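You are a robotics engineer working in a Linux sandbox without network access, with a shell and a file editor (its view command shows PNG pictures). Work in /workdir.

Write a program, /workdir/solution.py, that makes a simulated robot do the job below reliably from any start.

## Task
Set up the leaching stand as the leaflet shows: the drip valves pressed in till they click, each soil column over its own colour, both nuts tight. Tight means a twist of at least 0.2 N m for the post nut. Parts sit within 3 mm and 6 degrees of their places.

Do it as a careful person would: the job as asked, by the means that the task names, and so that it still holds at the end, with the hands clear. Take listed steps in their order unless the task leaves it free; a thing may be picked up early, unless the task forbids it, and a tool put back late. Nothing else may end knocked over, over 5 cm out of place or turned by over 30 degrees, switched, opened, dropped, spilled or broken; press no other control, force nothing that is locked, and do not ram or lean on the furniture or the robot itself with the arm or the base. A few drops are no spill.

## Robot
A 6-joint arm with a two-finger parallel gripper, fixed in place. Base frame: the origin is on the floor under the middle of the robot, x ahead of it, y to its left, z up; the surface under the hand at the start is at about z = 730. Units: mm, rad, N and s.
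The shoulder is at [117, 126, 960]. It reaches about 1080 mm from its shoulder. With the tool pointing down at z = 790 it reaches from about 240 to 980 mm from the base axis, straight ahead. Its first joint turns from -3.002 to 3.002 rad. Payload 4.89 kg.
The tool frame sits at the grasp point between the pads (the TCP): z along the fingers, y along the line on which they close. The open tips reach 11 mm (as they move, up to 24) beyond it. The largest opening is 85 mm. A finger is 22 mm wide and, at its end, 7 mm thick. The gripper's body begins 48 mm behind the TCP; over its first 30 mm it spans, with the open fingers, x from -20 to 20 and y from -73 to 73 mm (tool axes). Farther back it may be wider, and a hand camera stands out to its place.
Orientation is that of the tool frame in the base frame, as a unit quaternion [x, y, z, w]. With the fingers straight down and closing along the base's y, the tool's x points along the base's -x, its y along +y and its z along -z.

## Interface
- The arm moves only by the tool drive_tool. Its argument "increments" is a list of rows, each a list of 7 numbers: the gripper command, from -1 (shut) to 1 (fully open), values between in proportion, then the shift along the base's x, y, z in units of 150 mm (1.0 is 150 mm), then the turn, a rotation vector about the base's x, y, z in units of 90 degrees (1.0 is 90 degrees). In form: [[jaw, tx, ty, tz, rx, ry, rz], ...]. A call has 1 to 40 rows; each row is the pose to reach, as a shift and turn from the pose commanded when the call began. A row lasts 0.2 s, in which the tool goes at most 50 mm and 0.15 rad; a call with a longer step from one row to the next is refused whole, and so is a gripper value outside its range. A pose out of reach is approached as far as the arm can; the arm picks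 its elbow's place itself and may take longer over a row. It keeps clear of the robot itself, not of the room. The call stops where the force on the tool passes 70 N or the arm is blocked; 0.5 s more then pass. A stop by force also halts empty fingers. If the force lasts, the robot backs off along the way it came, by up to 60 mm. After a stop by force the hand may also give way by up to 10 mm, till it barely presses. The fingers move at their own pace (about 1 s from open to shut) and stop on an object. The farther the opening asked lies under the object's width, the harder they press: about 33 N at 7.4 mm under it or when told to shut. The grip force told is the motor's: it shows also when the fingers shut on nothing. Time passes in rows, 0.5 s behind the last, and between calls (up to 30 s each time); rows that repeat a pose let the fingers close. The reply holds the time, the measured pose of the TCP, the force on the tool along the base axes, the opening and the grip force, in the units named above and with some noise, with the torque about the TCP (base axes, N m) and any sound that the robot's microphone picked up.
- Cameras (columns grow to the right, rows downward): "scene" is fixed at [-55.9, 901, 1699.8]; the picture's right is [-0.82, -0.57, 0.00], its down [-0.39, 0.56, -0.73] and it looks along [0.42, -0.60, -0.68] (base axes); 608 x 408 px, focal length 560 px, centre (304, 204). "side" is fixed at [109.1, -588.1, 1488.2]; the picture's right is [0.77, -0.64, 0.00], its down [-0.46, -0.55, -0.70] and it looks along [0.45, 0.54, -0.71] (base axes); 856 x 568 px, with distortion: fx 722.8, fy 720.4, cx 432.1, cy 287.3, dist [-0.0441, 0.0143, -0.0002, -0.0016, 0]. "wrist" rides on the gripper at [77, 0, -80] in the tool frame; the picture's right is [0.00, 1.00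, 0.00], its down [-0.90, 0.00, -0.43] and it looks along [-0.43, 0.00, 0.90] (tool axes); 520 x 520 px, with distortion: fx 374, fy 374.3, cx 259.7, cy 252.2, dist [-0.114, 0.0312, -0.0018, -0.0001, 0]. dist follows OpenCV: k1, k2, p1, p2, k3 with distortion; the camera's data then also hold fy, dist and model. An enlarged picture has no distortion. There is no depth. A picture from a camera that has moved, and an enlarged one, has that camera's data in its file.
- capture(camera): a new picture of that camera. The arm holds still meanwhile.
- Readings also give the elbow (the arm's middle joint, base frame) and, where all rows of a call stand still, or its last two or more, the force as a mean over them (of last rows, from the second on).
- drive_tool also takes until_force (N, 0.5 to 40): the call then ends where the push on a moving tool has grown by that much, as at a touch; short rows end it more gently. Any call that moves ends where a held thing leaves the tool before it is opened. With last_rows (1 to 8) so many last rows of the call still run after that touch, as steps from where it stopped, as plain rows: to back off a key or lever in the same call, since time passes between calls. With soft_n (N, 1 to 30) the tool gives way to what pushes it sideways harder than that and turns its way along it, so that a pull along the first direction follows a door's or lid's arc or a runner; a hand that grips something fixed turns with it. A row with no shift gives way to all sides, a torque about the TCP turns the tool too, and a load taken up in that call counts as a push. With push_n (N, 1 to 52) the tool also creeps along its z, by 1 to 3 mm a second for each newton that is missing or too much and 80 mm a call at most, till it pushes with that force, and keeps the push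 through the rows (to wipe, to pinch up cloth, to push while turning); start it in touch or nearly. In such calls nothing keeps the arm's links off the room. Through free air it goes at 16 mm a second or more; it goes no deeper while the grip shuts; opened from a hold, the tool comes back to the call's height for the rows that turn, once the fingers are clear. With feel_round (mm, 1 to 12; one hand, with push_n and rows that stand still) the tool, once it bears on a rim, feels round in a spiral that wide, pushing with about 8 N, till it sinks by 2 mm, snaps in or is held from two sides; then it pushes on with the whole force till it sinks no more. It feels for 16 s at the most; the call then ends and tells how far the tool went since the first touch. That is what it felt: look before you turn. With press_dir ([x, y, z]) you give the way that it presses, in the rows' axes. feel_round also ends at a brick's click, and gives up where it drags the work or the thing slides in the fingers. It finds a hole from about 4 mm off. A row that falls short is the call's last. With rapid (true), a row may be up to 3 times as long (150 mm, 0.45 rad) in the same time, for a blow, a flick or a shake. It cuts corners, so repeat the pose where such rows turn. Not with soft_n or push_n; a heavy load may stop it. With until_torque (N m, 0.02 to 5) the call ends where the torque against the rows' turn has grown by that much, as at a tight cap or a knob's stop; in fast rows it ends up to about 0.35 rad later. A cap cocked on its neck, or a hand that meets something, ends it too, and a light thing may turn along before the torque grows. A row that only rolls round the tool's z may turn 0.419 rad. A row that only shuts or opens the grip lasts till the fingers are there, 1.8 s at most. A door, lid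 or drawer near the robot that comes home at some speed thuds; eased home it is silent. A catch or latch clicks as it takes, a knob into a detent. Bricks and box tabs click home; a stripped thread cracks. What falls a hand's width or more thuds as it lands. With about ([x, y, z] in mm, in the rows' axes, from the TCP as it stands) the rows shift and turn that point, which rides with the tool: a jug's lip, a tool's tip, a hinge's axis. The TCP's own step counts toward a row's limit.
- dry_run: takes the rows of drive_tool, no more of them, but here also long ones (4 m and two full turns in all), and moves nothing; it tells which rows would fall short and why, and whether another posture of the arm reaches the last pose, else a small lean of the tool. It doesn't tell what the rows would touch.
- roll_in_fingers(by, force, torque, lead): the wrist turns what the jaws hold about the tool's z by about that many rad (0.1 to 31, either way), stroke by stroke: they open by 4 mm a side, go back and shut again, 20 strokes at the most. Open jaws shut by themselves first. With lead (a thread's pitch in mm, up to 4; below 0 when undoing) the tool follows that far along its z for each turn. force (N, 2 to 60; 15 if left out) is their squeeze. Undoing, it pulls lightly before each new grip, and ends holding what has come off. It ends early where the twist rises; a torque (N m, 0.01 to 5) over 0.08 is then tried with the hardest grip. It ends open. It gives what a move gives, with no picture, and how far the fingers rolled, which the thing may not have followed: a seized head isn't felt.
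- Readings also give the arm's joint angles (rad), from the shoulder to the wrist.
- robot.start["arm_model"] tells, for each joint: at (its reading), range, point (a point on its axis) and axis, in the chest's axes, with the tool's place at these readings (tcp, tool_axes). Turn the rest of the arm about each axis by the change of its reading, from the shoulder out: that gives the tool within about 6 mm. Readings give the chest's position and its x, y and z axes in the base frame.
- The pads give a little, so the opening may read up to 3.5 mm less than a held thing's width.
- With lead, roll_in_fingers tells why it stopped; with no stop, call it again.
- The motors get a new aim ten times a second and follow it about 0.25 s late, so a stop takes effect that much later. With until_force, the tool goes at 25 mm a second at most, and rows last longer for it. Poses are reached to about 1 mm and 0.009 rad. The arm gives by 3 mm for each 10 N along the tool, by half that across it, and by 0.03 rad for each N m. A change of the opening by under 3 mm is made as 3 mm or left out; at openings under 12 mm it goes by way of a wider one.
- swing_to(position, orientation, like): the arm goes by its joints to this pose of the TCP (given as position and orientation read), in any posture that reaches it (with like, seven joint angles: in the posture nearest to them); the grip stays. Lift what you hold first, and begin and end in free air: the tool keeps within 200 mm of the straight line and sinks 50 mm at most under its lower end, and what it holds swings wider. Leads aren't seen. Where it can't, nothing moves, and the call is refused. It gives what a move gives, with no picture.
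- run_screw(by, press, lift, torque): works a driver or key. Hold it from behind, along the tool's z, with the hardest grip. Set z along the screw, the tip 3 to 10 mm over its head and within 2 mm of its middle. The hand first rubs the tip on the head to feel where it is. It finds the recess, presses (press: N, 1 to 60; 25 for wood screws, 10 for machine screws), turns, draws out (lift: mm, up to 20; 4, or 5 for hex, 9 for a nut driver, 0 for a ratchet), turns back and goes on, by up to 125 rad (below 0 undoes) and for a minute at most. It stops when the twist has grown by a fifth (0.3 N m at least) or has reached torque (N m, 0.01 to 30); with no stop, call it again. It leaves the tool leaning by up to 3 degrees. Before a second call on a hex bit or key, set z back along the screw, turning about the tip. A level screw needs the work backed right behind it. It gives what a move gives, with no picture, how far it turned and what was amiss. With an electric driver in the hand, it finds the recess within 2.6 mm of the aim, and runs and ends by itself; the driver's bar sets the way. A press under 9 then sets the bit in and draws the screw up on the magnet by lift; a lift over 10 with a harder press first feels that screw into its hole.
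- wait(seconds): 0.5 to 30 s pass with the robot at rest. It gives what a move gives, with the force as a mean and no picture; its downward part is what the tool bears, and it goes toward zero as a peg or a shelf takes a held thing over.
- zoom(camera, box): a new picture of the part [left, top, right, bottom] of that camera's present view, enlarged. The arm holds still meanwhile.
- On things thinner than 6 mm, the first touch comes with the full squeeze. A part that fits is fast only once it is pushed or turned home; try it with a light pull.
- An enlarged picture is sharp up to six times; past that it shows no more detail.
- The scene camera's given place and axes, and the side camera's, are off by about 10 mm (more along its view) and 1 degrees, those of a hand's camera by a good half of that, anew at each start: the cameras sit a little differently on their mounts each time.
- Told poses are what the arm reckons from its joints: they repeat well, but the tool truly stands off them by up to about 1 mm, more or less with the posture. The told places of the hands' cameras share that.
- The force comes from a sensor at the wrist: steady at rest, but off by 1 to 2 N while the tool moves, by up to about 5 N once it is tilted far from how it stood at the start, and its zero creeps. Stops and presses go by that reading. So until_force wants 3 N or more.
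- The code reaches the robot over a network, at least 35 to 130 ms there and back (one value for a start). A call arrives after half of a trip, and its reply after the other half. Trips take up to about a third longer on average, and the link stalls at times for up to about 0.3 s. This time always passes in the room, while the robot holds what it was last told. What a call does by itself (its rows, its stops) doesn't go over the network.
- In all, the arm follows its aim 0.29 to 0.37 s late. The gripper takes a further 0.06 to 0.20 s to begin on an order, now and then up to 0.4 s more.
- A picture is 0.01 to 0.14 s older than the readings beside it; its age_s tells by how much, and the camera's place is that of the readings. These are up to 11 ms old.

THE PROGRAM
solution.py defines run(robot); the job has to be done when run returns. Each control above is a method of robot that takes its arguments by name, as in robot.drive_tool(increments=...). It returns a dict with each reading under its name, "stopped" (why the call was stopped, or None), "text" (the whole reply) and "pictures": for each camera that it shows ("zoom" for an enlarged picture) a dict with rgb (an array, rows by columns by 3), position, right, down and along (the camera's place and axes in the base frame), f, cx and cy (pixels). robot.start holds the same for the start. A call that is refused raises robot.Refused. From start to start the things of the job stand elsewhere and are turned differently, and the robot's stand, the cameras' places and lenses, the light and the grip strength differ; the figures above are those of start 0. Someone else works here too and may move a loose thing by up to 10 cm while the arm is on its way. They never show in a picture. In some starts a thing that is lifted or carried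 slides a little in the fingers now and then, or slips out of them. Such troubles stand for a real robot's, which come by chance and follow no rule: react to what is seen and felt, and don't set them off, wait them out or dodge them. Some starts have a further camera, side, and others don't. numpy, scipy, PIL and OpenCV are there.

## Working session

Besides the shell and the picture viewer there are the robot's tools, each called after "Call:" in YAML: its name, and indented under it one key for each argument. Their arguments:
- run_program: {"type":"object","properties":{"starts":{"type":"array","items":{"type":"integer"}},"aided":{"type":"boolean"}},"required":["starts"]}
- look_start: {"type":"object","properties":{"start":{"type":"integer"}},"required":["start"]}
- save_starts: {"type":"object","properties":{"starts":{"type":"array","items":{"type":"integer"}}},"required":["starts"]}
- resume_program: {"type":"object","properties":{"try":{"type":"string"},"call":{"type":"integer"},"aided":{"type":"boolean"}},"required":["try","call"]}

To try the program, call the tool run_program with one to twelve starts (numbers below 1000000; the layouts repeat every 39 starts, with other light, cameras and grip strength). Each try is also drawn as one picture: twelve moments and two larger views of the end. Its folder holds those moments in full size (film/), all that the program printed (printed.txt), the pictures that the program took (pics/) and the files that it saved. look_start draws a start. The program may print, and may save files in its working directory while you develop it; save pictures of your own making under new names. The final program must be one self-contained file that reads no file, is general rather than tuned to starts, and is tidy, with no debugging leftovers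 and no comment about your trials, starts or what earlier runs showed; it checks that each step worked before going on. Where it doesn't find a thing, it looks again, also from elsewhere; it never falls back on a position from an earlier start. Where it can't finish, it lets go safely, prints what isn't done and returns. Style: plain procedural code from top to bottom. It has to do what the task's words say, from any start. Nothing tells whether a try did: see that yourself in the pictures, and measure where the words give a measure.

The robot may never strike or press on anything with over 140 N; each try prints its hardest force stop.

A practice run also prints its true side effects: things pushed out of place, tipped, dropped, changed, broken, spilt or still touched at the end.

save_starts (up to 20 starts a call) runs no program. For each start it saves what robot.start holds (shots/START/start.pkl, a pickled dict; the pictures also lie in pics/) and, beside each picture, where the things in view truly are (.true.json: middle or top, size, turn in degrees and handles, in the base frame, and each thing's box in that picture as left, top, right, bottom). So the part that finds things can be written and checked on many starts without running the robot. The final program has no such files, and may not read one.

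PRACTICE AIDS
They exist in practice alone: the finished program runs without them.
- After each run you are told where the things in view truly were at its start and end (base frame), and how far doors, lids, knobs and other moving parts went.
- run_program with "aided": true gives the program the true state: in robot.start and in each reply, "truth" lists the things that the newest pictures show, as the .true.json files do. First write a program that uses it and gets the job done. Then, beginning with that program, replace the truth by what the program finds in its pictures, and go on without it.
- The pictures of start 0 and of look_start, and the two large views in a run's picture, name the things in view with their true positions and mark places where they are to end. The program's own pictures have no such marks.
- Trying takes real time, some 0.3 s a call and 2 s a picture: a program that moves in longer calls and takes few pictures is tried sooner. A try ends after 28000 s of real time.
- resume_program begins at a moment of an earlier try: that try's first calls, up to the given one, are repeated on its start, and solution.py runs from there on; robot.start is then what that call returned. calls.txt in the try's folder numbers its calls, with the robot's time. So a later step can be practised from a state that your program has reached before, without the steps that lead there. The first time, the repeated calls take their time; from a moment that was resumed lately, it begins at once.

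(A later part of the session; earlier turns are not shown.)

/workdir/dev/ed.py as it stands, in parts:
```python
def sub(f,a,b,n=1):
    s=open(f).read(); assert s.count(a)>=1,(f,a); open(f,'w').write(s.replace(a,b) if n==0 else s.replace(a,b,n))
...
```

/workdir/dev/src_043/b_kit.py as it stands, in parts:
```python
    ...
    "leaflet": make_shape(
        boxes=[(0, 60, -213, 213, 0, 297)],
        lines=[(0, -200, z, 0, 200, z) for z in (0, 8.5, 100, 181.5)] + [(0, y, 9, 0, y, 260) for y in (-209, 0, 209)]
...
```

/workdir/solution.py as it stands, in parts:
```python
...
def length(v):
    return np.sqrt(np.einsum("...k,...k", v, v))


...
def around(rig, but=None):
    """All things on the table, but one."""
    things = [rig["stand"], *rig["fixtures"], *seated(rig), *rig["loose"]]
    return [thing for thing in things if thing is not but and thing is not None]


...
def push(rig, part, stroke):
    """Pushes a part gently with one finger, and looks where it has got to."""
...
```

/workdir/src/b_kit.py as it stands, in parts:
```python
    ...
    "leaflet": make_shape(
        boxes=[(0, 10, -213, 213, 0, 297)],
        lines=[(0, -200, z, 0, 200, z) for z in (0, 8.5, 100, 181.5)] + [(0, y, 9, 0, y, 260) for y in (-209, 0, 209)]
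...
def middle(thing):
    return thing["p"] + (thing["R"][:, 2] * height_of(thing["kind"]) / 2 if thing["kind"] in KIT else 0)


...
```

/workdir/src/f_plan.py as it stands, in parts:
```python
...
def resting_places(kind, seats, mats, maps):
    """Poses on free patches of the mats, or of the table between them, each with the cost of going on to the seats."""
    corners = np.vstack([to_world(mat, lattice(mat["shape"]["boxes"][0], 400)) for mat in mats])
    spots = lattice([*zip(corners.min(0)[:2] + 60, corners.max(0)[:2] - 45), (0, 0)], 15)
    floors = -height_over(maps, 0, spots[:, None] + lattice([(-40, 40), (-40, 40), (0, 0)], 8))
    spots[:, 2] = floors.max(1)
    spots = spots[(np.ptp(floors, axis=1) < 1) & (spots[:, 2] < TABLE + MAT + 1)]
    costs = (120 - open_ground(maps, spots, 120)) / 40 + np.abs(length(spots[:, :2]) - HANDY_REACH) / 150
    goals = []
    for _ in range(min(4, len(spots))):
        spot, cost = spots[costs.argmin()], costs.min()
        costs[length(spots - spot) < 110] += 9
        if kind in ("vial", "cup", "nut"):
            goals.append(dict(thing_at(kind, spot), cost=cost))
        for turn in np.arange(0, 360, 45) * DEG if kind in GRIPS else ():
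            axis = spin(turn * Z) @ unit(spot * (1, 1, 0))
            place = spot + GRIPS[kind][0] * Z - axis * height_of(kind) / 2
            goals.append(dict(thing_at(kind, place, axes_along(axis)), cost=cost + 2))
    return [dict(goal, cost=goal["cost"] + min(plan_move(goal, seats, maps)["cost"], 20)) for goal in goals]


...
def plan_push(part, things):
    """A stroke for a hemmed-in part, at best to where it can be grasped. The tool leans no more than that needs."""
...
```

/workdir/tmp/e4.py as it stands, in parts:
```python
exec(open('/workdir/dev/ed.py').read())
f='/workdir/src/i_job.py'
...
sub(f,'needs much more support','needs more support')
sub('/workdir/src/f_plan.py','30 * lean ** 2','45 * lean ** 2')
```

```bash
cd /workdir; python - <<'E'
exec(open('dev/ed.py').read())
sub('src/b_kit.py','boxes=[(0, 10, -213, 213, 0, 297)]','boxes=[(0, 60, -213, 213, 0, 297)]')
sub('src/f_plan.py','''    """Poses on free patches of the mats, or of the table between them, each with the cost of going on to the seats."""
''','''    """Poses on free patches of the mats, or of the table between them, at best well back from the table's edge.
    Each has the cost of going on to the seats."""
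''')
sub('src/f_plan.py','''HANDY_REACH) / 150
''','''HANDY_REACH) / 150
    costs += np.maximum(corners[:, 0].min() + 150 - spots[:, 0], 0) / 90
''')
E
cat dev/res.sh; n=$(ls runs/042_start136/rig*.pkl | head -1 | sed 's/.*rig0*//; s/.pkl//'); echo $n; dev/res.sh 042_start136 $n; cat >> solution.py <<'E'
def do_step(rig,kind):
    global PUSH_LEANS
    for kind,ln in (('vial',[(45,0)]),('vial',[(28,40),(28,-40)]),('cup',[(45,22),(45,-22)]),('valve',[(45,22),(45,-22)]),('valve',[(0,40),(0,-40)]),('valve',[(28,22),(28,-22)])):
        PUSH_LEANS=(ln,)
        for part in sorted([p for p in rig['loose'] if p['kind']==kind and abs(p['R'][2,2])<.4],key=lambda p:-length(p['p'][:2])):
            s=plan_push(part,around(rig,part))
            if s['cost']<np.inf:
                _P('TEST',kind,ln,s['shift'],'want',middle(part)+s['shift']); push(rig,part,s)
                _P('TEST got',_s(min([p for p in rig['loose'] if p['kind']==kind],key=lambda p:length(middle(p)-middle(part)-s['shift'])))); break
    raise RuntimeError('test over')
E
```

```text
#!/bin/bash
# res.sh run_start call [extra]: solution.py that resumes from that saved state
/workdir/dev/mk.sh "_RESUME='$(base64 -w0 /workdir/runs/$1/rig$(printf %04d $2).pkl)'; $3"
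153
```

```bash
cd /workdir && ls && wc -l src/*.py solution.py && tail -40 solution.py
```

```text
__pycache__
data
data_bak
dev
pics
runs
shots
solution.py
src
src_old
start0
tmp
   100 src/a_shapes.py
   116 src/b_kit.py
   207 src/c_fit.py
   355 src/d_search.py
   137 src/e_reach.py
   233 src/f_plan.py
   128 src/g_move.py
   199 src/h_look.py
   447 src/i_job.py
  2068 solution.py
  3990 total
def _unstrip(o):
    if isinstance(o,dict):
        d={k:_unstrip(v) for k,v in o.items()}
        if d.get('kind') in SHAPES: d['shape']=SHAPES[d['kind']]
        return d
    return [_unstrip(v) for v in o] if isinstance(o,list) else o
_asm=assemble
def assemble(rig):
    global measure_stand,survey
    if _RESUME:
        import base64
        old=_unstrip(_pk.loads(base64.b64decode(_RESUME))); rig.update({k:old[k] for k in old if k not in('p','R','width','force')}); sv=survey
        rig['robot'].start.setdefault('pictures',{})['wrist']=rig['robot'].capture(camera='wrist')['pictures']['wrist']
        measure_stand=lambda rig:None
        def survey(rig): globals()['survey']=sv
    _asm(rig)
_ds=do_step
def do_step(rig,kind):
    if empty_places(rig,kind): _ds(rig,kind)
_run=run
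def run(robot):
    t0=_t.time(); z=robot.zoom
    def zoom(**k):
        r=z(**k); _D['n']+=1; _D['truth']=r.get('truth'); return r
    robot.zoom=zoom
    try: _run(robot)
    except Exception: _P(_tb.format_exc()); print(_tb.format_exc()[-600:])
    print('calls',_D['n'],'sim',_D['t'],'real',int(_t.time()-t0),'cpu',int(_t.process_time()),_D.get('end'))
_SAVE=True; _RESUME=None; _PATIENCE=12; _STOP=None
_RESUME='gASVdRkAAAAAAAB9lCiMB29wZW5pbmeUS1WMBWVycm9ylIwWbnVtcHkuX2NvcmUubXVsdGlhcnJheZSMDF9yZWNvbnN0cnVjdJSTlIwFbnVtcHmUjAduZGFycmF5lJOUSwCFlEMBYpSHlFKUKEsBSwaFlGgGjAVkdHlwZZSTlIwCZjiUiYiHlFKUKEsDjAE8lE5OTkr/////Sv////9LAHSUYolDMNGepQL2lAzAM1HEWjvZBcDpMdFstyAKwOGS0sNFYHe/E6D+A8e+Sz+/zyuvdJdLP5R0lGKMBXdoaXRllGgFaAhLAIWUaAqHlFKUKEsBSwOFlGgPjAJmNJSJiIeUUpQoSwNoE05OTkr/////Sv////9LAHSUYolDDMjkqkDV1wQ8a4+TPZR0lGKMBXN0YW5klH2UKIwEa2luZJRoIowBcJRoBWgISwCFlGgKh5RSlChLAUsDhZRoEolDGM5nkaMqaYRAMaL21jfHT0AbTTNt/c6GQJR0lGKMAVKUaAVoCEsAhZRoCoeUUpQoSwFLA0sDhpRoEolDSBNbs45aiu2/4qaY+xmb2L+Eq5wQz2B5Pv+mmPsZm9g/NluzjlqK7b8yqgtqA9Ipvh5vlJjfvHc+Gg0OdT0GYj7Y///////vP5R0lGKMBXNjb3JllGgDjAZzY2FsYXKUk5RoD4wCaTKUiYiHlFKUKEsDaBNOTk5K/////0r/////SwB0lGJDArkblIaUUpSMB3N1cHBvcnSUaDVoEkMIQQxiQ6Ho4T+UhpRSlIwFbWVyaXSUaDVoEkMIVPrytHLl2z+UhpRSlHWMCGZpeHR1cmVzlF2UKH2UKGgkjAdsZWFmbGV0lGglaAVoCEsAhZRoCoeUUpQoSwFLA4WUaBKJQxgA3+wmEcKKQCWmIhpjlFxACWEJMvvXhkCUdJRiaCxoBWgISwCFlGgKh5RSlChLAUsDSwOGlGgSiUNIAn+M1nme6z/qk6sEqAq1v5xeUB9H5N8/ildSN/s4sj8sjoj+R+TvP3I2me6nCqU/yB1PIf//37+2uO57tgJSvpJXoSh7tus/lHSUYmgzaDVoOEMCqROUhpRSlGg9aDVoEkMIP9Ywfc2n3D+UhpRSlGhBaDVoEkMI1T0PgIcY2z+UhpRSlHV9lChoJIwKaG9sZGVyIG1hdJRoJWgFaAhLAIWUaAqHlFKUKEsBSwOFlGgSiUMYpa8sobBAhEBYGJAoMeRowMdqRLXwz4ZAlHSUYmgsaAVoCEsAhZRoCoeUUpQoSwFLA0sDhpRoEolDSK+AkAn//+8/rfAHjoJlTz8WHgsvo8KfPuMJEY6CZU+/TISQCf//7z9+74pXbE6CPkPUDnljwJ++VdGOcQBegr69+//////vP5R0lGJoM2g1aDhDAhAglIaUUpRoPWg1aBJDCO6/vdNZ/ds/lIaUUpRoQWg1aBJDCO6/vdNZ/ds/lIaUUpR1fZQoaCSMCHJhaWwgbWF0lGglaAVoCEsAhZRoCoeUUpQoSwFLA4WUaBKJQxhAR6PVty6EQP8y7blU4HlAE32xhfzPhkCUdJRiaCxoBWgISwCFlGgKh5RSlChLAUsDSwOGlGgSiUNI7eaKuKX57z8OSUzi3yikP+1Km/YBsXM+8ExM4t8opL/b5oq4pfnvPwMOGy4zjXk+DihXBIurcr5JbmkinU56vr///////+8/lHSUYmgzaDVoOEMC6xuUhpRSlGg9aDVoEkMINQwDRakC1D+UhpRSlGhBaDVoEkMINQwDRakC1D+UhpRSlHVljAVsb29zZZRdlCh9lChoJIwJZ3VpZGUgYmFylGglaAVoCEsAhZRoCoeUUpQoSwFLA4WUaBKJQxgDyQUQl0qEQD+jsxomTn9A4jD05rhIh0CUdJRiaCxoBWgISwCFlGgKh5RSlChLAUsDSwOGlGgSiUNI/gcaYXj677+GRc7UzMuiv2mG9hlqdVa/+RXVmfbOoj8vdh5+Kf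fvvyMXHU8pF52/CUShTadjNb8GQhuzVR+dvy0AOZqv/O8/lHSUYmgzaDVoOEMCoxeUhpRSlGg9aDVoEkMIHiALfVMC5D+UhpRSlIwGY29sb3VylIwDcmVklGhBaDVoEkMIHiALfVMC5D+UhpRSlHV9lChoJIwJdmFsdmUgYmFylGglaAVoCEsAhZRoCoeUUpQoSwFLA4WUaBKJQxiDNcK1PTWEQEGaEK8s9HpAW+h1E+1Jh0CUdJRiaCxoBWgISwCFlGgKh5RSlChLAUsDSwOGlGgSiUNILhtqdZj677+a7zlyI4eiv9NiYY28PWk/xespGUd7oj9Zl+rd+ffvv1wWETY7NZq/q/3i3dtmcD9dhxcpphOav75ryxJH/e8/lHSUYmgzaDVoOEMCpRWUhpRSlGg9aDVoEkMIsGG5v0mB4j+UhpRSlGiiaKNoQWg1aBJDCLBhub9JgeI/lIaUUpR1fZQoaCSMA2N1cJRoJWgFaAhLAIWUaAqHlFKUKEsBSwOFlGgSiUMYslRB2mlcgUBC0DYbCXNzwGMH1Y0hBIdAlHSUYmgsaAVoCEsAhZRoCoeUUpQoSwFLA0sDhpRoEolDSOH8/////+8/STxRZ9Z8ID20fQEpFUKcPj90iPOo5z09Lv7/////7z+xk2MjG5iVvsp8ASkVQpy+5JRjIxuYlT4P+//////vP5R0lGJoM2g1aBJDCK4gJlcQ46NAlIaUUpRoPWg1aBJDCGC97BSMmOU/lIaUUpRoomijaEFoNWgSQwhgvewUjJjlP5SGlFKUdX2UKGgkaL9oJWgFaAhLAIWUaAqHlFKUKEsBSwOFlGgSiUMYiUGAZwrrhEBzkmPtFSJewBmsiZtGCIdAlHSUYmgsaAVoCEsAhZRoCoeUUpQoSwFLA0sDhpRoEolDSEH5/////+8/0OIQSuUvLL0kEhZ9WcekPjGE26ZUmzG9a///////7z+4WIWLNGeIPhgSFn1Zx6S+SlmFizRniL6s+P/////vP5R0lGJoM2g1aBJDCKnAF1c/zKNAlIaUUpRoPWg1aBJDCJvqZrM40eI/lIaUUpRoomijaEFoNWgSQwib6mazONHiP5SGlFKUdX2UKGgkaL9oJWgFaAhLAIWUaAqHlFKUKEsBSwOFlGgSiUMYPz0gRu5zhEDBOaLflJVywCtS8Hr2BYdAlHSUYmgsaAVoCEsAhZRoCoeUUpQoSwFLA0sDhpRoEolDSNT3/////+8/2heGEpqzVj0urTEQ2N6mvgLEOPyG1ks9vvX/////7z8l0Y78DJ+pPu+uMRDY3qY+lM+O/Ayfqb6S7f/////vP5R0lGJoM2g1aBJDCGMiPVA5O6BAlIaUUpRoPWg1aBJDCDeQkZuMWeI/lIaUUpRoomijaEFoNWgSQwg3kJGbjFniP5SGlFKUdX2UKGgkjAV2YWx2ZZRoJWgFaAhLAIWUaAqHlFKUKEsBSwOFlGgSiUMY4bkOBuTzgECK6RvsIohxwPGErFLoWodAlHSUYmgsaAVoCEsAhZRoCoeUUpQoSwFLA0sDhpRoEolDSAAR/Va8p1c/BAoKBFrl5b9OqtC9AVbnvwI5+9CLGFa/L0UhvQRW578iK4U6V+XlP6ibM+j7/++/Ckd4Y8aU0r5iD3+dTy9gv5R0lGJoM2g1aBJDCM9GfWejIqVAlIaUUpRoPWg1aBJDCKpy+oiY6uA/lIaUUpRoomijaEFoNWgSQwiqcvqImOrgP5SGlFKUdX2UKGgkagIBAABoJWgFaAhLAIWUaAqHlFKUKEsBSwOFlGgSiUMY+8uxSuS6gEAaz989fKhWwKBDkpN/NYdAlHSUYmgsaAVoCEsAhZRoCoeUUpQoSwFLA0sDhpRoEolDSCOZtXMCOam/HiT5Q04y7r+WZs6NOvLUPw0Qnq0+c8G/YyXK/pUu1T9KHMv9NuHtP3rsQbx5qe+/U0O1HCSeVj+H/eS7vY3Cv5R0lGJoM2g1aBJDCKic3cKvuqBAlIaUUpRoPWg1aBJDCBaj2VLQMd8/lIaUUpRoomijaEFoNWgSQwiL3BxsP/XeP5SGlFKUdX2UKGgkagIBAABoJWgFaAhLAIWUaAqHlFKUKEsBSwOFlGgSiUMY32YCzrHGhkD+M808JLFOwMNcgcjiEIdAlHSUYmgsaAVoCEsAhZRoCoeUUpQoSwFLA0sDhpRoEolDSGwIP/1nVmU/BH8VjB/b4L9xtrlWVzPrPyVkpDNjmpA/GNULtKEy6z8EsnPLRtrgP0OQczTl/u+/GJjlLp5qiT/sJLHCbwaGP5R0lGJoM2g1aBJDCKgRlnsa7aBAlIaUUpRoPWg1aBJDCPtga0F33N0/lIaUUpRoomijaEFoNWgSQwj7YGtBd9zdP5SGlFKUdX2UKGgkjAZjb2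x1bW6UaCVoBWgISwCFlGgKh5RSlChLAUsDhZRoEolDGFZgtSWG/IZAFyrumT4HY8CTYSsdPwqHQJR0lGJoLGgFaAhLAIWUaAqHlFKUKEsBSwNLA4aUaBKJQ0iy0//////vP0tbHpHMEIG9GMmWONSfuj5HmqK5LmGJvVdd/////+8/JoW5j++ByT6XrpY41J+6vhCMuY/vgcm+CTH/////7z+UdJRiaDNoNWgSQwjEWfkJcaahQJSGlFKUaD1oNWgSQwjfHUNjsxjcP5SGlFKUaKKMBWdyZWVulGhBaDVoEkMI3x1DY7MY3D+UhpRSlHV9lChoJGoCAQAAaCVoBWgISwCFlGgKh5RSlChLAUsDhZRoEolDGMeX8S+5eoZAE0hU48ggdsBOLcMvNwuHQJR0lGJoLGgFaAhLAIWUaAqHlFKUKEsBSwNLA4aUaBKJQ0giyLkVwV56PyZYD+Bx15G/5qBtL5b+7z840NjgIwsaPzHvVKfB/u8/SSVBL1/XkT9oiBeH1P/vv+qnxwUv7eq+cztcZ4tfej+UdJRiaDNoNWgSQwhv4VdjIjWkQJSGlFKUaD1oNWgSQwjbiaokFvbeP5SGlFKUaKJoo2hBaDVoEkMIWvQHMDZg2z+UhpRSlHV9lChoJIwDbnV0lGglaAVoCEsAhZRoCoeUUpQoSwFLA4WUaBKJQxgCWWjOBw9/QNv06fA4KHPAVWM7CLf7hkCUdJRiaCxoBWgISwCFlGgKh5RSlChLAUsDSwOGlGgSiUNIxF74tiYJ5r81Yhk7O/x4v85jl98DNOe/JLBXxJH1qj/duZ/Lh+3vv3sQpT4qTqW//V6LIosk57+65XzxExyxv53RcWAQ/+U/lHSUYmgzaDVoEkMIMbmCmFwRpkCUhpRSlGg9aDVoEkMID9Ooi+zG4z+UhpRSlGiiaKNoQWg1aBJDCA/TqIvsxuM/lIaUUpR1fZQoaCRqcwEAAGglaAVoCEsAhZRoCoeUUpQoSwFLA4WUaBKJQxgEulOv34+BQBvJjWr8pGfATgBqtqIFh0CUdJRiaCxoBWgISwCFlGgKh5RSlChLAUsDSwOGlGgSiUNI6f//////7z96hxsgPF6qvHcOHFC+GXO+E517gW4S7rz1///////vPySDos0c+Wm+cQ4cUL4Zcz41g6LNHPlpPt7//////+8/lHSUYmgzaDVoEkMIFsTkCmIyqkCUhpRSlGg9aDVoEkMIOD0LQ+3Y3z+UhpRSlGiiaKNoQWg1aBJDCDg9C0Pt2N8/lIaUUpR1fZQoaCRqRQEAAGglaAVoCEsAhZRoCoeUUpQoSwFLA4WUaBKJQxhNeqoA+5OCQKMVbcwoRm/AlAEbH7gNh0CUdJRiaCxoBWgISwCFlGgKh5RSlChLAUsDSwOGlGgSiUNIcQr/////7z8LZe6l7S+mvSyvTvo2V8++6retZUBKor37VP7////vPy75vykcqtS+cNdO+jZXzz7p6b8pHKrUPmxf/f///+8/lHSUYmgzaDVoEkMIot9sHfqppUCUhpRSlGg9aDVoEkMIp5GiySrv2T+UhpRSlGiiaKNoQWg1aBJDCKeRoskq79k/lIaUUpR1fZQoaCRqRQEAAGglaAVoCEsAhZRoCoeUUpQoSwFLA4WUaBKJQxg4SHN0WECJQOue2neWrmnA4B2qCJLMhkCUdJRiaCxoBWgISwCFlGgKh5RSlChLAUsDSwOGlGgSiUNIwr7/////7z+xogd+khqAvVCaxw6XJ8C+8ZQyQ0xNeL0Oz//////vP2zGxJv3+7u+xZ3HDpcnwD5yvsSb9/u7PtCN/////+8/lHSUYmgzaDVoEkMIKl4gk+IxqUCUhpRSlGg9aDVoEkMIufA33jYs2T+UhpRSlGiijAZ5ZWxsb3eUaEFoNWgSQwi58DfeNizZP5SGlFKUdX2UKGgkjAR2aWFslGglaAVoCEsAhZRoCoeUUpQoSwFLA4WUaBKJQxjExMPJ+/KCQK/OSNM2S3RAWqTLIOkGh0CUdJRiaCxoBWgISwCFlGgKh5RSlChLAUsDSwOGlGgSiUNIL///////7z8WlYFx5mlAvTt7xR6T8Yy+gkaQuzHDRj07///////vP/7PY9NgEow+6nbFHpPxjD5u1GPTYBKMvmr+/////+8/lHSUYmgzaDVoEkMI2ktoL6FNkUCUhpRSlGg9aDVoEkMIUxq9FMDJ3T+UhpRSlGiiaKNoQWg1aBJDCFMavRTAyd0/lIaUUpR1fZQoaCRqRQEAAGglaAVoCEsAhZRoCoeUUpQoSwFLA4WUaBKJQxhhl3lDyJeCQFaMxGBVp1XAlozcvpsLh0CUdJRiaCxoBWgISwCFlGgKh5RSlChLAUsDSwOGlGgSiUNIULv/////7z9OQLJA7d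t/vf8v2lhJk8A+GgYijrddcb253P/////vP8EPwkEZwrc+YDXaWEmTwL69AMJBGcK3vgmY/////+8/lHSUYmgzaDVoEkMIewntJbSDoUCUhpRSlGg9aDVoEkMIhtQ56od84T+UhpRSlGiijARibHVllGhBaDVoEkMIhtQ56od84T+UhpRSlHV9lChoJGi/aCVoBWgISwCFlGgKh5RSlChLAUsDhZRoEolDGCK5UlG3volAkEu7nYWxY8A0ZvDLzleHQJR0lGJoLGgFaAhLAIWUaAqHlFKUKEsBSwNLA4aUaBKJQ0gNtsGvtHVgv0QIlixtNrA/NOvw9Inv7z/sxxIvxoTVvpKVGy6O7+8/ZJDRfW82sL/EFkvE+//vvwUb70aCWSG/mIME2pBsYL+UdJRiaDNoNWgSQwjjOI7jOH6VQJSGlFKUaD1oNWgSQwgg5doXXWniP5SGlFKUaKJoo2hBaDVoEkMIIOXaF11p4j+UhpRSlHV9lChoJGrNAQAAaCVoBWgISwCFlGgKh5RSlChLAUsDhZRoEolDGNe/DtNN2YZAEWBF+I6Cc0Dw48sYrAaHQJR0lGJoLGgFaAhLAIWUaAqHlFKUKEsBSwNLA4aUaBKJQ0jt///////vPxnAFra/Xzi928VUEC2RcT5mCND4+XEyPS3+/////+8/Y2jwsEGXlT4UzVQQLZFxvgZo8LBBl5W+Gv7/////7z+UdJRiaDNoNWgSQwhMaC+hvTSSQJSGlFKUaD1oNWgSQwg6NDP2ZNTdP5SGlFKUaKJoo2hBaDVoEkMIOjQz9mTU3T+UhpRSlHV9lChoJGrNAQAAaCVoBWgISwCFlGgKh5RSlChLAUsDhZRoEolDGExgAoTWAYlAn30dsuvidUDE7LW10UCHQJR0lGJoLGgFaAhLAIWUaAqHlFKUKEsBSwNLA4aUaBKJQ0g80en2bxhwv5vGdJM45c+/1CjUt4f97j+pJw2txcwxvzkJuOGX/e4/QOKJ9z/lzz+5Oym77//vvxUHgCR3d0c/OUINJty6b7+UdJRiaDNoNWgSQwjHcRzHcRyVQJSGlFKUaD1oNWgSQwjRgoJVxW7eP5SGlFKUaKJoo2hBaDVoEkMI0YKCVcVu3j+UhpRSlHV9lChoJGrNAQAAaCVoBWgISwCFlGgKh5RSlChLAUsDhZRoEolDGLfEFmAQgohAFrfFFkI0cUBccoWuBz2HQJR0lGJoLGgFaAhLAIWUaAqHlFKUKEsBSwNLA4aUaBKJQ0heyQCxZ+pkPzT4WMZ0ZO8/B/YmdJbSyL816xfpANt2P4Miwqv30si/TixLqFVk77+UJBSE2P/vv8+R9I2oTlc/wEUP6h5zeL+UdJRiaDNoNWgSQwgT2ktoLzmSQJSGlFKUaD1oNWgSQwhInOex8yLeP5SGlFKUaKJoo2hBaDVoEkMISJznsfMi3j+UhpRSlHVljANkdWWUXZQoas0BAABHwFSgAAAAAACGlGrNAQAAR8A7gAAAAAAAhpRqzQEAAEdAO4AAAAAAAIaUas0BAABHQFSgAAAAAACGlGWMBmZpbGxlZJRdlIwEaGVsZJROjAdzdXJ2ZXlzlEsBaCVoBWgISwCFlGgKh5RSlChLAUsDhZRoEolDGAAAAAAAQIhAZmZmZmZmZ0DNzMzMzHyLQJR0lGJoLGgFaAhLAIWUaAqHlFKUKEsBSwNLA4aUaBKJQ0gHHOuL+Bvvv7OxWPwcPqm/iHIt5KJRzT+zsVj8HD6pP5+JZ0imNO0/XPE9zPD22T+Ici3kolHNv1zxPczw9tk/paVS1J5Q7L+UdJRijAV3aWR0aJRHQFVMzMzMzM2MBWZvcmNllGgFaAhLAIWUaAqHlFKUKEsBSwOFlGgSiUMYMzMzMzMz4z8AAAAAAAD4v2ZmZmZmZgLAlHSUYnUu';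 
def do_step(rig,kind):
    global PUSH_LEANS
    for kind,ln in (('vial',[(45,0)]),('vial',[(28,40),(28,-40)]),('cup',[(45,22),(45,-22)]),('valve',[(45,22),(45,-22)]),('valve',[(0,40),(0,-40)]),('valve',[(28,22),(28,-22)])):
        PUSH_LEANS=(ln,)
        for part in sorted([p for p in rig['loose'] if p['kind']==kind and abs(p['R'][2,2])<.4],key=lambda p:-length(p['p'][:2])):
            s=plan_push(part,around(rig,part))
            if s['cost']<np.inf:
                _P('TEST',kind,ln,s['shift'],'want',middle(part)+s['shift']); push(rig,part,s)
                _P('TEST got',_s(min([p for p in rig['loose'] if p['kind']==kind],key=lambda p:length(middle(p)-middle(part)-s['shift'])))); break
    raise RuntimeError('test over')
```

Call:
resume_program:
  try: "042_start136"
  call: 153
  aided: true

```text
start 136: the program ran to its end; ended at 536 s after 112 calls; force stops 0; side effects: none; picture: runs/045_start136/film.png
truly, at the start (base frame, mm): leaching stand middle [654.0, 63.0, 807.0], turned 158.0 degrees; collecting vial middle [607.0, 324.0, 765.0], turned -168.0 degrees; collecting vial middle [779.0, 248.0, 744.0], turned 169.0 degrees; collecting vial middle [827.0, 357.0, 744.0], turned 104.0 degrees; collecting vial middle [731.0, 312.0, 765.0], turned 168.0 degrees; valve bar middle [648.0, 431.0, 751.0], turned -2.0 degrees; guide bar middle [650.0, 501.0, 750.0], turned -2.0 degrees; red soil column middle [595.0, -251.0, 779.0], turned 132.0 degrees; reservoir cup middle [844.0, -159.0, 748.0], turned -94.0 degrees; yellow soil column middle [809.0, -206.0, 772.0], turned -110.0 degrees; reservoir cup middle [670.0, -121.0, 758.0], turned 22.0 degrees; green soil column middle [736.0, -153.0, 779.0], turned -27.0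 degrees; reservoir cup middle [655.0, -298.0, 758.0], turned -31.0 degrees; blue soil column middle [595.0, -87.0, 779.0], turned -113.0 degrees; reservoir cup middle [556.0, -312.0, 758.0], turned 86.0 degrees; drip valve middle [543.0, -71.0, 741.0], turned 137.0 degrees
truly, at the end (base frame, mm): leaching stand middle [654.0, 63.0, 807.0], turned 158.0 degrees; collecting vial middle [607.0, 324.0, 765.0], turned -168.0 degrees; collecting vial middle [779.0, 248.0, 744.0], turned 169.0 degrees; collecting vial middle [825.0, 380.0, 744.0], turned 102.0 degrees; collecting vial middle [731.0, 312.0, 765.0], turned 168.0 degrees; valve bar middle [648.0, 431.0, 751.0], turned -2.0 degrees; guide bar middle [650.0, 501.0, 750.0], turned -2.0 degrees; red soil column middle [595.0, -251.0, 779.0], turned 132.0 degrees; reservoir cup middle [844.0, -159.0, 748.0], turned -94.0 degrees; yellow soil column middle [809.0, -206.0, 772.0], turned -110.0 degrees; reservoir cup middle [670.0, -121.0, 758.0], turned 22.0 degrees; green soil column middle [736.0, -153.0, 779.0], turned -27.0 degrees; reservoir cup middle [655.0, -298.0, 758.0], turned -31.0 degrees; blue soil column middle [595.0, -87.0, 779.0], turned -113.0 degrees; reservoir cup middle [556.0, -312.0, 758.0], turned 86.0 degrees; drip valve middle [543.0, -71.0, 741.0], turned 137.0 degrees
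Stopped: test over. Not fitted: vial, vial, vial, vial, valve bar, valve, valve, valve, valve, guide bar, nut, nut, column, column, column, column, cup, cup, cup, cup.
calls 111 sim 536.4 real 284 cpu 107 None
```

```bash
cd /workdir && ls runs/045_start136 && grep -n TEST runs/045_start136/trace.txt | cut -c1-260; cat src/*.py > solution.py; python -m py_compile solution.py; awk 'length>120' solution.py | wc -l; grep -n "truth\|open(\|pickle" solution.py; wc solution.py
```

```text
calls.txt
film
film.png
pics
printed.txt
solution.py
trace.txt
v0012.pkl
v0015.pkl
v0018.pkl
v0021.pkl
v0035.pkl
v0038.pkl
v0041.pkl
v0044.pkl
v0057.pkl
v0060.pkl
v0063.pkl
v0066.pkl
v0077.pkl
v0080.pkl
v0083.pkl
v0086.pkl
v0100.pkl
v0103.pkl
v0106.pkl
v0109.pkl
1:   0   236  TEST vial [(45, 0)] [-3.1 23.8  0. ] want [823.7 380.8 744. ]
8:  21   278  TEST got <vial [824.2 368.9 744.1] ax[98 21  2] m0.37 s0.37 T[ 0.8  0.1 -0.1]>
9:  21   278  TEST vial [(28, 40), (28, -40)] [ 0. 24.  0.] want [824.2 392.9 744.1]
15:  44   345  TEST got <vial [824.3 380.2 743.3] ax[98 19  1] m0.36 s0.37 T[ 0.7 -0.2  0.7]>
16:  44   345  TEST valve [(45, 22), (45, -22)] [-19.  -14.6   0. ] want [ 721.3 -368.3  737.5]
23:  66   416  TEST got <valve [ 729.2 -359.7  737.4] ax[100  -3   3] m0.46 s0.55 T->
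24:  66   416  TEST valve [(0, 40), (0, -40)] [ 14.6 -19.    0. ] want [ 743.8 -378.7  737.4]
30:  86   467  TEST got <valve [ 744.3 -375.3  740. ] ax[90 43  0] m0.43 s0.43 T->
31:  86   467  TEST valve [(28, 22), (28, -22)] [24.  0.  0.] want [ 768.3 -375.3  740. ]
37: 109   522  TEST got <valve [ 749.2 -375.5  740. ] ax[89 46  0] m0.48 s0.48 T->
0
 1922 13249 97925 solution.py
```

```bash
cd /workdir && cat src/i_job.py
```

```text
# ---------------------------------------------------------------- handling parts

def empty_places(rig, kind):
    return [x for x in STEPS[kind] if (kind, x) not in rig["filled"]]


def seats_for(rig, part):
    """The poses in which the part may be let go on the stand."""
    kind = part["kind"]
    return [seat_of(rig["stand"], kind, x, SEATS[kind][2]) for x in empty_places(rig, kind)
            if kind != "column" or COLOURS[STATIONS.index(x)] == part.get("colour")]


def holding(rig):
    return rig["held"] is not None and abs(rig["width"] - rig["held"]["width"] + 1) < 3.5


def withdraw(rig):
    """Lifts the empty hand straight up, clear of all things, and opens it."""
    rig["held"] = None
    air = air_under(rig["p"][None], rig["R"][None], loaded_hand(rig), skyline(rig), ROOMY)[0]
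    move(rig, rig["p"] + max(10 - air, 1) * Z, step=15)
    rig["opening"] = 85


def let_go(rig, opening):
    """Eases the grip first, so that a part under strain isn't flung."""
    set_grip(rig, min(rig["width"] + 3.5, opening))
    set_grip(rig, opening)
    withdraw(rig)


def between_pads(rig, part):
    """The part in the tool's axes, as the shutting pads centre and square it."""
    axes = rig["R"].T @ part["R"]
    if abs(axes[1, 2]) > 0.9:
        along, across = np.sign(axes[1, 2]) * Y, X
    else:
        along, across = unit(axes[:, 2] * (1, 0, 1)), Y if axes[1, 1] > 0 else -Y
    centre = to_local(rig, middle(part)) * (1, 0, 1)
    return dict(part, p=centre - along * height_of(part["kind"]) / 2,
                R=np.column_stack([np.cross(across, along), across, along]))


def still_there(rig, part):
    """Whether a look from where the hand is bears out the part's pose, as far as the part isn't hidden."""
    view, others = look(rig, middle(part), 60 if is_round(part) else 150), neighbours(around(rig), part, 70)
    if in_sight(part, view, others) < 0.4:
        return True
    seen = fit(part, [view], others, (3, 1.5), (3, 3, 0.05, 0.002, 0.002, 0.1))
    across = np.cross(middle(seen) - middle(part), unit(middle(part) - view["eye"]))
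    return seen["support"] > 0.22 and length(across) < 2.5


def lift(rig, height):
    """Lifts the held part, unless it sticks; tells whether it came free."""
    start = rig["p"]
    move(rig, start + height * Z, step=5, until_force=10)
    free = rig["p"][2] > start[2] + height - 4 or not holding(rig)
    if not free:
        lower(rig, start, 20)
    return free


def pick(rig, part, grasp):
    """Takes up a part and tells whether the hand holds it; if not, looks what has become of it."""
    p, R = grasp["p"], grasp["R"]
    rig["opening"] = grasp["opening"]
    if travel(rig, p, R):
        top = to_world(part, skin(part["kind"]))[:, 2].max()
        above = np.r_[p[:2], min(max(top + 38, p[2] + 15), rig["p"][2])]
        if settle(rig, above, R) and still_there(rig, part) and lower(rig, p, 6) < 3:
            rig["held"] = dict(between_pads(rig, part), width=grasp["width"], taken_at=(part["p"], part["R"]),
                               down=-R[2], failed=[])
            set_grip(rig, 0)
            if holding(rig) and lift(rig, 25):
                forget(rig, part)
                return True
    part["failed"] = [*part.get("failed", ()), (p, R)]
    let_go(rig, grasp["opening"])
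    search_near(rig, part["p"])
    return False


def credit(seen, expected):
    """How far a fit of the held part is to be believed: one that has it jump needs more support."""
    shift, turn = length(middle(seen) - middle(expected)), length(seen["R"][:, 2] - expected["R"][:, 2])
    likely = 1 if shift < 3.5 and turn < 0.08 else 0.8 if is_round(seen) else 0.92
    return (seen["support"] - 0.004 * shift - 0.6 * turn) * likely


def fit_load(rig, view):
    """The held part as one picture shows it. That tells the distance of a small part poorly, which is therefore taken
    to have slid downward, if at all, at some time between the grasp and now."""
    part, things = carried(rig), around(rig)
    downs = np.array([rig["R"] @ part["down"], -Z])
    fits = [fit(moved(part, slide * unit(downs.sum(0)), turn * rig["R"][:, 1], rig["p"]), [view], things,
                (4, 2.5, 1.5, 1), (3, 2, 4, 0.003, 0.001 + abs(turn), 0.003), rig["R"])
            for slide, turn in product((0, -4, 4, 8, 13, 19), (0, -0.04, 0.04, -0.14, 0.14))]
    seen = max(fits, key=lambda thing: credit(thing, part))
    if seen["support"] < 0.25 or in_sight(part, view, things) < 0.5 * in_sight(part, view, []):
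        return part
    sight = unit(rig["p"] - view["eye"])
    across, shift = np.cross(rig["R"][:, 1], sight), to_world(seen, to_local(part, rig["p"])) - rig["p"]
    depths = (shift @ across - np.clip(shift @ across, -0.8, 0.8)) * np.clip(downs @ sight / (downs @ across), -3, 3)
    depth = np.clip(shift @ sight, depths.min(), depths.max())
    return dict(seen, p=seen["p"] + is_round(part) * (depth - shift @ sight) * sight)


def look_at_load(rig):
    """Measures how the held part sits in the fingers. Gives the view, trued up sideways by that part."""
    part = carried(rig)
    view = look(rig, (middle(part) + part["p"]) / 2, 65 if is_round(part) else 150)
    part = fit_load(rig, view)
    view["eye"] = view["eye"] - to_local(rig, middle(part))[1] * rig["R"][:, 1]
    rig["held"] = between_pads(rig, part)
    return dict(view, veils=view["veils"] + [carried(rig)])


def suited(rig, release, shift=0):
    """The release, with the tool pose that it takes as the held part now sits."""
    goal = dict(release["goal"], p=release["goal"]["p"] + shift)
    R = spin(np.cross(release["R"] @ rig["held"]["R"][:, 2], goal["R"][:, 2])) @ release["R"]
    return dict(release, goal=goal, p=goal["p"] - R @ rig["held"]["p"], R=R)


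def bring(rig, goals):
    """Carries the held part to above the best of the goals, and gives the release."""
    maps = relief(around(rig))
    for _ in range(3):
        release = best_release(to_local(rig["held"], 0 * Z), rig["held"]["R"].T, rig["held"]["width"], goals, maps)
        if release["cost"] == np.inf or not travel(rig, release["p"], release["R"]) or not holding(rig):
            return None
        move(rig, rig["p"], rest=1)
        look_at_load(rig)
        if length(suited(rig, release)["p"] - release["p"]) < 4:
            break
    return suited(rig, release)


def put_down(rig):
    """Sets the held part down on free ground, or else where it was taken from."""
    former = dict(thing_at(rig["held"]["kind"], *rig["held"]["taken_at"]), cost=30)
    goals = resting_places(former["kind"], seats_for(rig, rig["held"]), mats_of(rig), relief(around(rig)))
    release = bring(rig, goals + [former])
    if release:
        settle(rig, release["p"] + 15 * Z, release["R"])
    elif holding(rig):
        travel(rig, rig["p"] + middle(former) - middle(carried(rig)), rig["R"])
    if holding(rig):
        lower(rig, np.r_[rig["p"][:2], release["p"][2] - 8 if release else TABLE], 4)
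        rig["loose"].append(carried(rig))
        let_go(rig, rig["held"]["width"] + 12)
    else:
        withdraw(rig)
        search_near(rig, rig["p"])


def seat_shift(rig, view):
    """How far one view shows the stand, with all on it, to be off its reckoned place; None if it isn't there."""
    things, axes = [rig["stand"], *seated(rig)], axes_along(carried(rig)["p"] - view["eye"])[:, :2]
    scans = [entry for thing in things for entry in scan(thing, [view], neighbours(things, thing, 300), 3)]
    shift = axes @ solve_step(scans, [edges["direction"] @ axes for _, edges in scans], 3, np.ones(2), np.zeros(2))
    agreed = sum(match(edges, edges["direction"] @ shift, 0.4)[1] @ edges["weight"] for _, edges in scans)
    shown = sum(edges["weight"].sum() for _, edges in scans)
    return np.zeros(3) if shown < 60 else shift if agreed > 0.36 * shown else None


def feel_down(rig, p, beyond):
    """Lowers the held part to a place, feeling for the hole where it meets a rim; tells whether it got there.
    A valve goes stiffly for the last 6 mm, and stands by itself from there on."""
    stiff = 6 if rig["held"]["kind"] == "valve" else 0
    short = lower(rig, p - beyond * Z, 5) - beyond
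    if short > max(stiff + 1, 2.5) and holding(rig):
        move(rig, rig["p"], rest=2, push_n=8, feel_round=4, press_dir=[0, 0, -1])
    if short > 2.5:
        short = lower(rig, np.r_[rig["p"][:2], p[2] - beyond], 12 if stiff else 6) - beyond
    return holding(rig) and -4.3 < short < max(stiff, 2.5)


def jiggle(rig, size):
    """Swings the held bar to and fro round its lower hole, and levels it."""
    bar = carried(rig)
    pivot = min(to_world(bar, np.outer(POSTS, X)), key=lambda hole: hole[2])
    poses = [moved(rig, size * np.sin(5 * phase) * bar["R"][:, 0], size * np.sin(phase) / 55 * Z, pivot)
             for phase in np.linspace(0, 2 * np.pi, 22)]
    follow(rig, np.array([pose["p"] for pose in poses]), np.array([pose["R"] for pose in poses]))
    look_at_load(rig)
    level = moved(rig, 0, np.cross(carried(rig)["R"][:, 2], Z), middle(carried(rig)))
    move(rig, level["p"], level["R"], rest=1)


def thread_bar(rig):
    """Eases a bar onto the thick parts of both posts, step by step. An end that catches tips the bar in the fingers."""
    gate, depth, size = TABLE + GATES[rig["held"]["kind"]], 3.5, 1.3
    while depth < 11 and size < 3.3 and holding(rig):
        short = lower(rig, rig["p"] + (gate - depth - carried(rig)["p"][2]) * Z, 5)
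        look_at_load(rig)
        if short < 2 and tilt_of(carried(rig)["R"]) < 0.9 * DEG:
            depth += 3.5
        else:
            move(rig, rig["p"] - np.clip(short - 1, 0, 1) * Z)
            jiggle(rig, size)
            size += 0.2
    return depth > 11


def insert(rig, release):
    """Aims the held part at its seat by a picture of both and lowers it; tells whether it is felt and seen in."""
    kind = rig["held"]["kind"]
    hover = (SEATS[kind][1] - SEATS[kind][2] + 7) * Z
    if not settle(rig, release["p"] + hover, release["R"]):
        return False
    view = look_at_load(rig)
    shift = seat_shift(rig, view) if kind in GRIPS else 0
    if shift is None:
        return False
    release = suited(rig, release, shift)
    if not settle(rig, release["p"] + hover, release["R"]):
        return False
    if kind in GRIPS:
        down = feel_down(rig, release["p"], 3)
    else:
        down = thread_bar(rig) and feel_down(rig, np.r_[rig["p"][:2], suited(rig, release)["p"][2]], 5.5)
    if not down:
        return False
    look_at_load(rig)
    off = carried(rig)["p"] - release["goal"]["p"]
    return length(off[:2]) < 6 and abs(off[2]) < 8 and tilt_of(carried(rig)["R"]) < 14 * DEG


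def push(rig, part, stroke):
    """Pushes a part gently with one finger, and looks where it has got to."""
    rig["opening"] = stroke["opening"]
    p, R = stroke["p"], stroke["R"]
    if travel(rig, p, R) and settle(rig, p + 40 * Z, R) and lower(rig, p, 5) < 4:
        move(rig, rig["p"] + stroke["shift"] + 4 * unit(stroke["shift"]), step=1.5, until_force=3.5)
        move(rig, rig["p"] - 3 * unit(stroke["shift"]))
    withdraw(rig)
    part["failed"] = [*part.get("failed", ()), (p, R)]
    search_near(rig, part["p"])


def shift_aside(rig, part):
    """Moves a part to free ground, where it lies handier; tells whether there was a way to try it."""
    maps = relief(around(rig, part))
    plan = plan_move(part, resting_places(part["kind"], seats_for(rig, part), mats_of(rig), maps), maps)
    if plan["cost"] < np.inf and pick(rig, part, plan["grasp"]):
        put_down(rig)
    return plan["cost"] < np.inf


def make_room(rig, part):
    """For a part that can't go straight to its seat: moves it, pushes it out, or moves away what hinders either."""
    if shift_aside(rig, part):
        return
    fixed = [rig["stand"], *rig["fixtures"], *seated(rig)]
    ideal = next(grasps(part, relief(fixed)), None) or plan_push(part, fixed)
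    stroke = plan_push(part, around(rig, part))
    if ideal["cost"] < np.inf and ("shift" not in ideal or stroke["cost"] > ideal["cost"] + 2.5):
        needed = np.vstack([to_world(ideal, hand_points(ideal["opening"], 10)[:, :3]),
                            to_world(part, skin(part["kind"])) + ideal.get("shift", 0)])
        near = neighbours(rig["loose"], part, 110)
        for other in sorted(near, key=lambda other: distance_to(other, needed).min())[:3]:
            other = confirm(rig, other, close_views(rig, other, 80)) if is_round(other) else None
            if other and shift_aside(rig, other):
                return
    if stroke["cost"] < np.inf:
        push(rig, part, stroke)


def hand_over(rig, kind, x, height):
    """Takes the hand to above a seat; gives the best upright tool pose at the given height over it."""
    release = best_release(height * Z, DOWN, grip_width(kind), [seat_of(rig["stand"], kind, x)], relief(around(rig)))
    arrived = release["cost"] < np.inf and travel(rig, release["p"], release["R"])
    return release["p"] if arrived and settle(rig, release["p"] + 22 * Z, release["R"]) else None


def press_valve(rig, x):
    """Presses a valve down with the shut fingertips till it clicks; tells whether it is home."""
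    rig["opening"] = 0
    p = hand_over(rig, "valve", x, height_of("valve") + tip_reach(0))
    if p is None:
        return False
    unloaded = rig["force"]
    clicked = "heard" in move(rig, p - 2 * Z, step=2, until_force=6)["text"]
    for _ in range(35):
        load = rig["force"] - unloaded
        if load[2] > (12 if clicked else 54) or not -2.5 < rig["p"][2] - p[2] < 13:
            break
        clicked |= "heard" in move(rig, rig["p"] + np.r_[GIVE * load[:2], -1.1], rest=2)["text"]
    return abs(rig["p"][2] - p[2]) < (2.5 if clicked else 1.5)


def tighten_nut(rig, x, restart):
    """Runs a nut down its post till the twist is reached, and tells whether it was. One that bound on its way is
    first backed off."""
    rig["opening"] = grip_width("nut") + 14
    p = hand_over(rig, "nut", x, tip_reach(grip_width("nut")) + 4)
    if p is None or lower(rig, p + 4.5 * Z, 6) > 3:
        return False
    if restart:
        note(rig, rig["robot"].roll_in_fingers(by=-9, force=30))
    for _ in range(5):
        reply = note(rig, rig["robot"].roll_in_fingers(by=31, force=15, torque=0.35, lead=1))
        if reply["stopped"] or rig["p"][2] < p[2] - 3:
            break
    return "torque" in (reply["stopped"] or "")


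def finish_seat(rig, kind, x):
    """Presses or tightens a part that was left on its seat, and looks whether it sits there. If so, it is booked as
    fitted; if not, it counts as loose again."""
    fast = False
    for _ in range(3):
        fast = press_valve(rig, x) if kind == "valve" else tighten_nut(rig, x, fast) if kind == "nut" else True
        withdraw(rig)
        part = look_at_seat(rig, kind, x)
        if not part or length((part["p"] - seat_of(rig["stand"], kind, x)["p"])[:2]) > 2.5:
            relocate_stand(rig)
            part = look_at_seat(rig, kind, x)
        seat = seat_of(rig["stand"], kind, x)
        if not part:
            search_near(rig, seat["p"])
            return
        off = middle(part) - middle(seat)
        if length(off[:2]) > 3 or tilt_of(part["R"]) > 6 * DEG or off[2] > 2 and kind not in ("valve", "nut"):
            rig["loose"].append(part)
            return
        if fast and off[2] < 2:
            rig["filled"].append((kind, x))
            return
    raise RuntimeError(f"a {kind} won't go home")


# ---------------------------------------------------------------- the job

def plan_for(rig, part):
    return plan_move(part, seats_for(rig, part), relief(around(rig, part)))


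def deliver(rig):
    """Puts the held part into one of the empty places. Failing that it is set down, or searched for if it fell;
    either way the seats near by are checked for a part that has fallen into them."""
    kind = rig["held"]["kind"]
    for attempt in range(4):
        release = bring(rig, seats_for(rig, rig["held"])) if holding(rig) else None
        if not release:
            break
        if insert(rig, release) or holding(rig) and not lift(rig, SEATS[kind][1]):
            let_go(rig, release["opening"])
            finish_seat(rig, kind, release["goal"]["station"])
            return
        if holding(rig) and attempt % 2 == 0:
            relocate_stand(rig)
    place, fell = rig["p"], not holding(rig)
    near = [seat for seat in seats_for(rig, rig["held"]) if length((seat["p"] - place)[:2]) < 70]
    if fell:
        withdraw(rig)
    else:
        put_down(rig)
    for seat in near:
        if look_at_seat(rig, kind, seat["station"]):
            finish_seat(rig, kind, seat["station"])
    if fell or missing(rig):
        search_near(rig, place)


def recover(rig, kind):
    """For a kind of which no loose part is known: finishes one that is found in a seat, or searches the table."""
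    taken = [x for x in empty_places(rig, kind) if look_at_seat(rig, kind, x)]
    if taken:
        finish_seat(rig, kind, taken[0])
    elif rig["surveys"] < 7:
        survey(rig)
    else:
        raise RuntimeError(f"a {kind} wasn't found")


def fit_one(rig, kind, wary):
    """One attempt to bring a part of the kind to one of the empty places. If wary, poor sightings aren't relied on."""
    parts = [part for part in rig["loose"] if part["kind"] == kind]
    if all(wary and part["support"] < 0.4 for part in parts):
        rig["loose"] = [part for part in rig["loose"] if part["kind"] != kind]
        recover(rig, kind)
        return
    guess = min(parts, key=lambda part: plan_for(rig, part)["cost"])
    part = confirm(rig, guess, close_views(rig, guess, 80 if is_round(guess) else 160))
    if not part:
        search_near(rig, guess["p"])
        return
    plan = plan_for(rig, part)
    if plan["cost"] == np.inf:
        make_room(rig, part)
    elif pick(rig, part, plan["grasp"]):
        deliver(rig)


def review(rig, kind):
    """Looks the stand over at the end of a step, and sees to any part that has been knocked off its seat meanwhile."""
    views = relocate_stand(rig)
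    for x in STEPS[kind]:
        rig["filled"].remove((kind, x))
        if support(seat_of(rig["stand"], kind, x), views, around(rig)) > 0.22:
            rig["filled"].append((kind, x))
        else:
            finish_seat(rig, kind, x)


def do_step(rig, kind):
    """Fits all parts of a kind, and returns only once they are seen in their places."""
    rig["due"] = [(kind, x) for x in STEPS[kind]]
    for attempt in range(10 + 5 * len(STEPS[kind])):
        fit_one(rig, kind, attempt > len(STEPS[kind]) + 1 and attempt % 4 == 0)
        if not empty_places(rig, kind):
            review(rig, kind)
        if not empty_places(rig, kind):
            return
    raise RuntimeError(f"a {kind} couldn't be fitted")


def assemble(rig):
    """Finds all things, then goes through the leaflet's steps."""
    measure_stand(rig)
    survey(rig)
    if len(rig["fixtures"]) < 3:
        survey(rig)
    if len(rig["fixtures"]) < 3:
        raise RuntimeError("the leaflet or a mat wasn't found")
    for kind in STEPS:
        do_step(rig, kind)


def run(robot):
    rig = {"robot": robot, "opening": 85, "error": np.zeros(6), "white": np.array([5.1, 0, 0]), "stand": None,
           "fixtures": [], "loose": [], "due": [], "filled": [], "held": None, "surveys": 0}
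    note(rig, robot.start)
    try:
        assemble(rig)
        print("The stand is set up.")
    except (RuntimeError, robot.Refused) as trouble:
        undone = [kind for kind in STEPS for _ in empty_places(rig, kind)]
        print(f"Stopped: {trouble}. Not fitted: {', '.join(undone)}.")
        if holding(rig):
            put_down(rig)
    withdraw(rig)
    travel(rig, np.array([400.0, 0.0, 1080.0]), DOWN)
```

```bash
cd /workdir && cp solution.py dev/solution_046.py && rm -rf dev/src_046 && cp -r src dev/src_046
```

```text
(no output)
```

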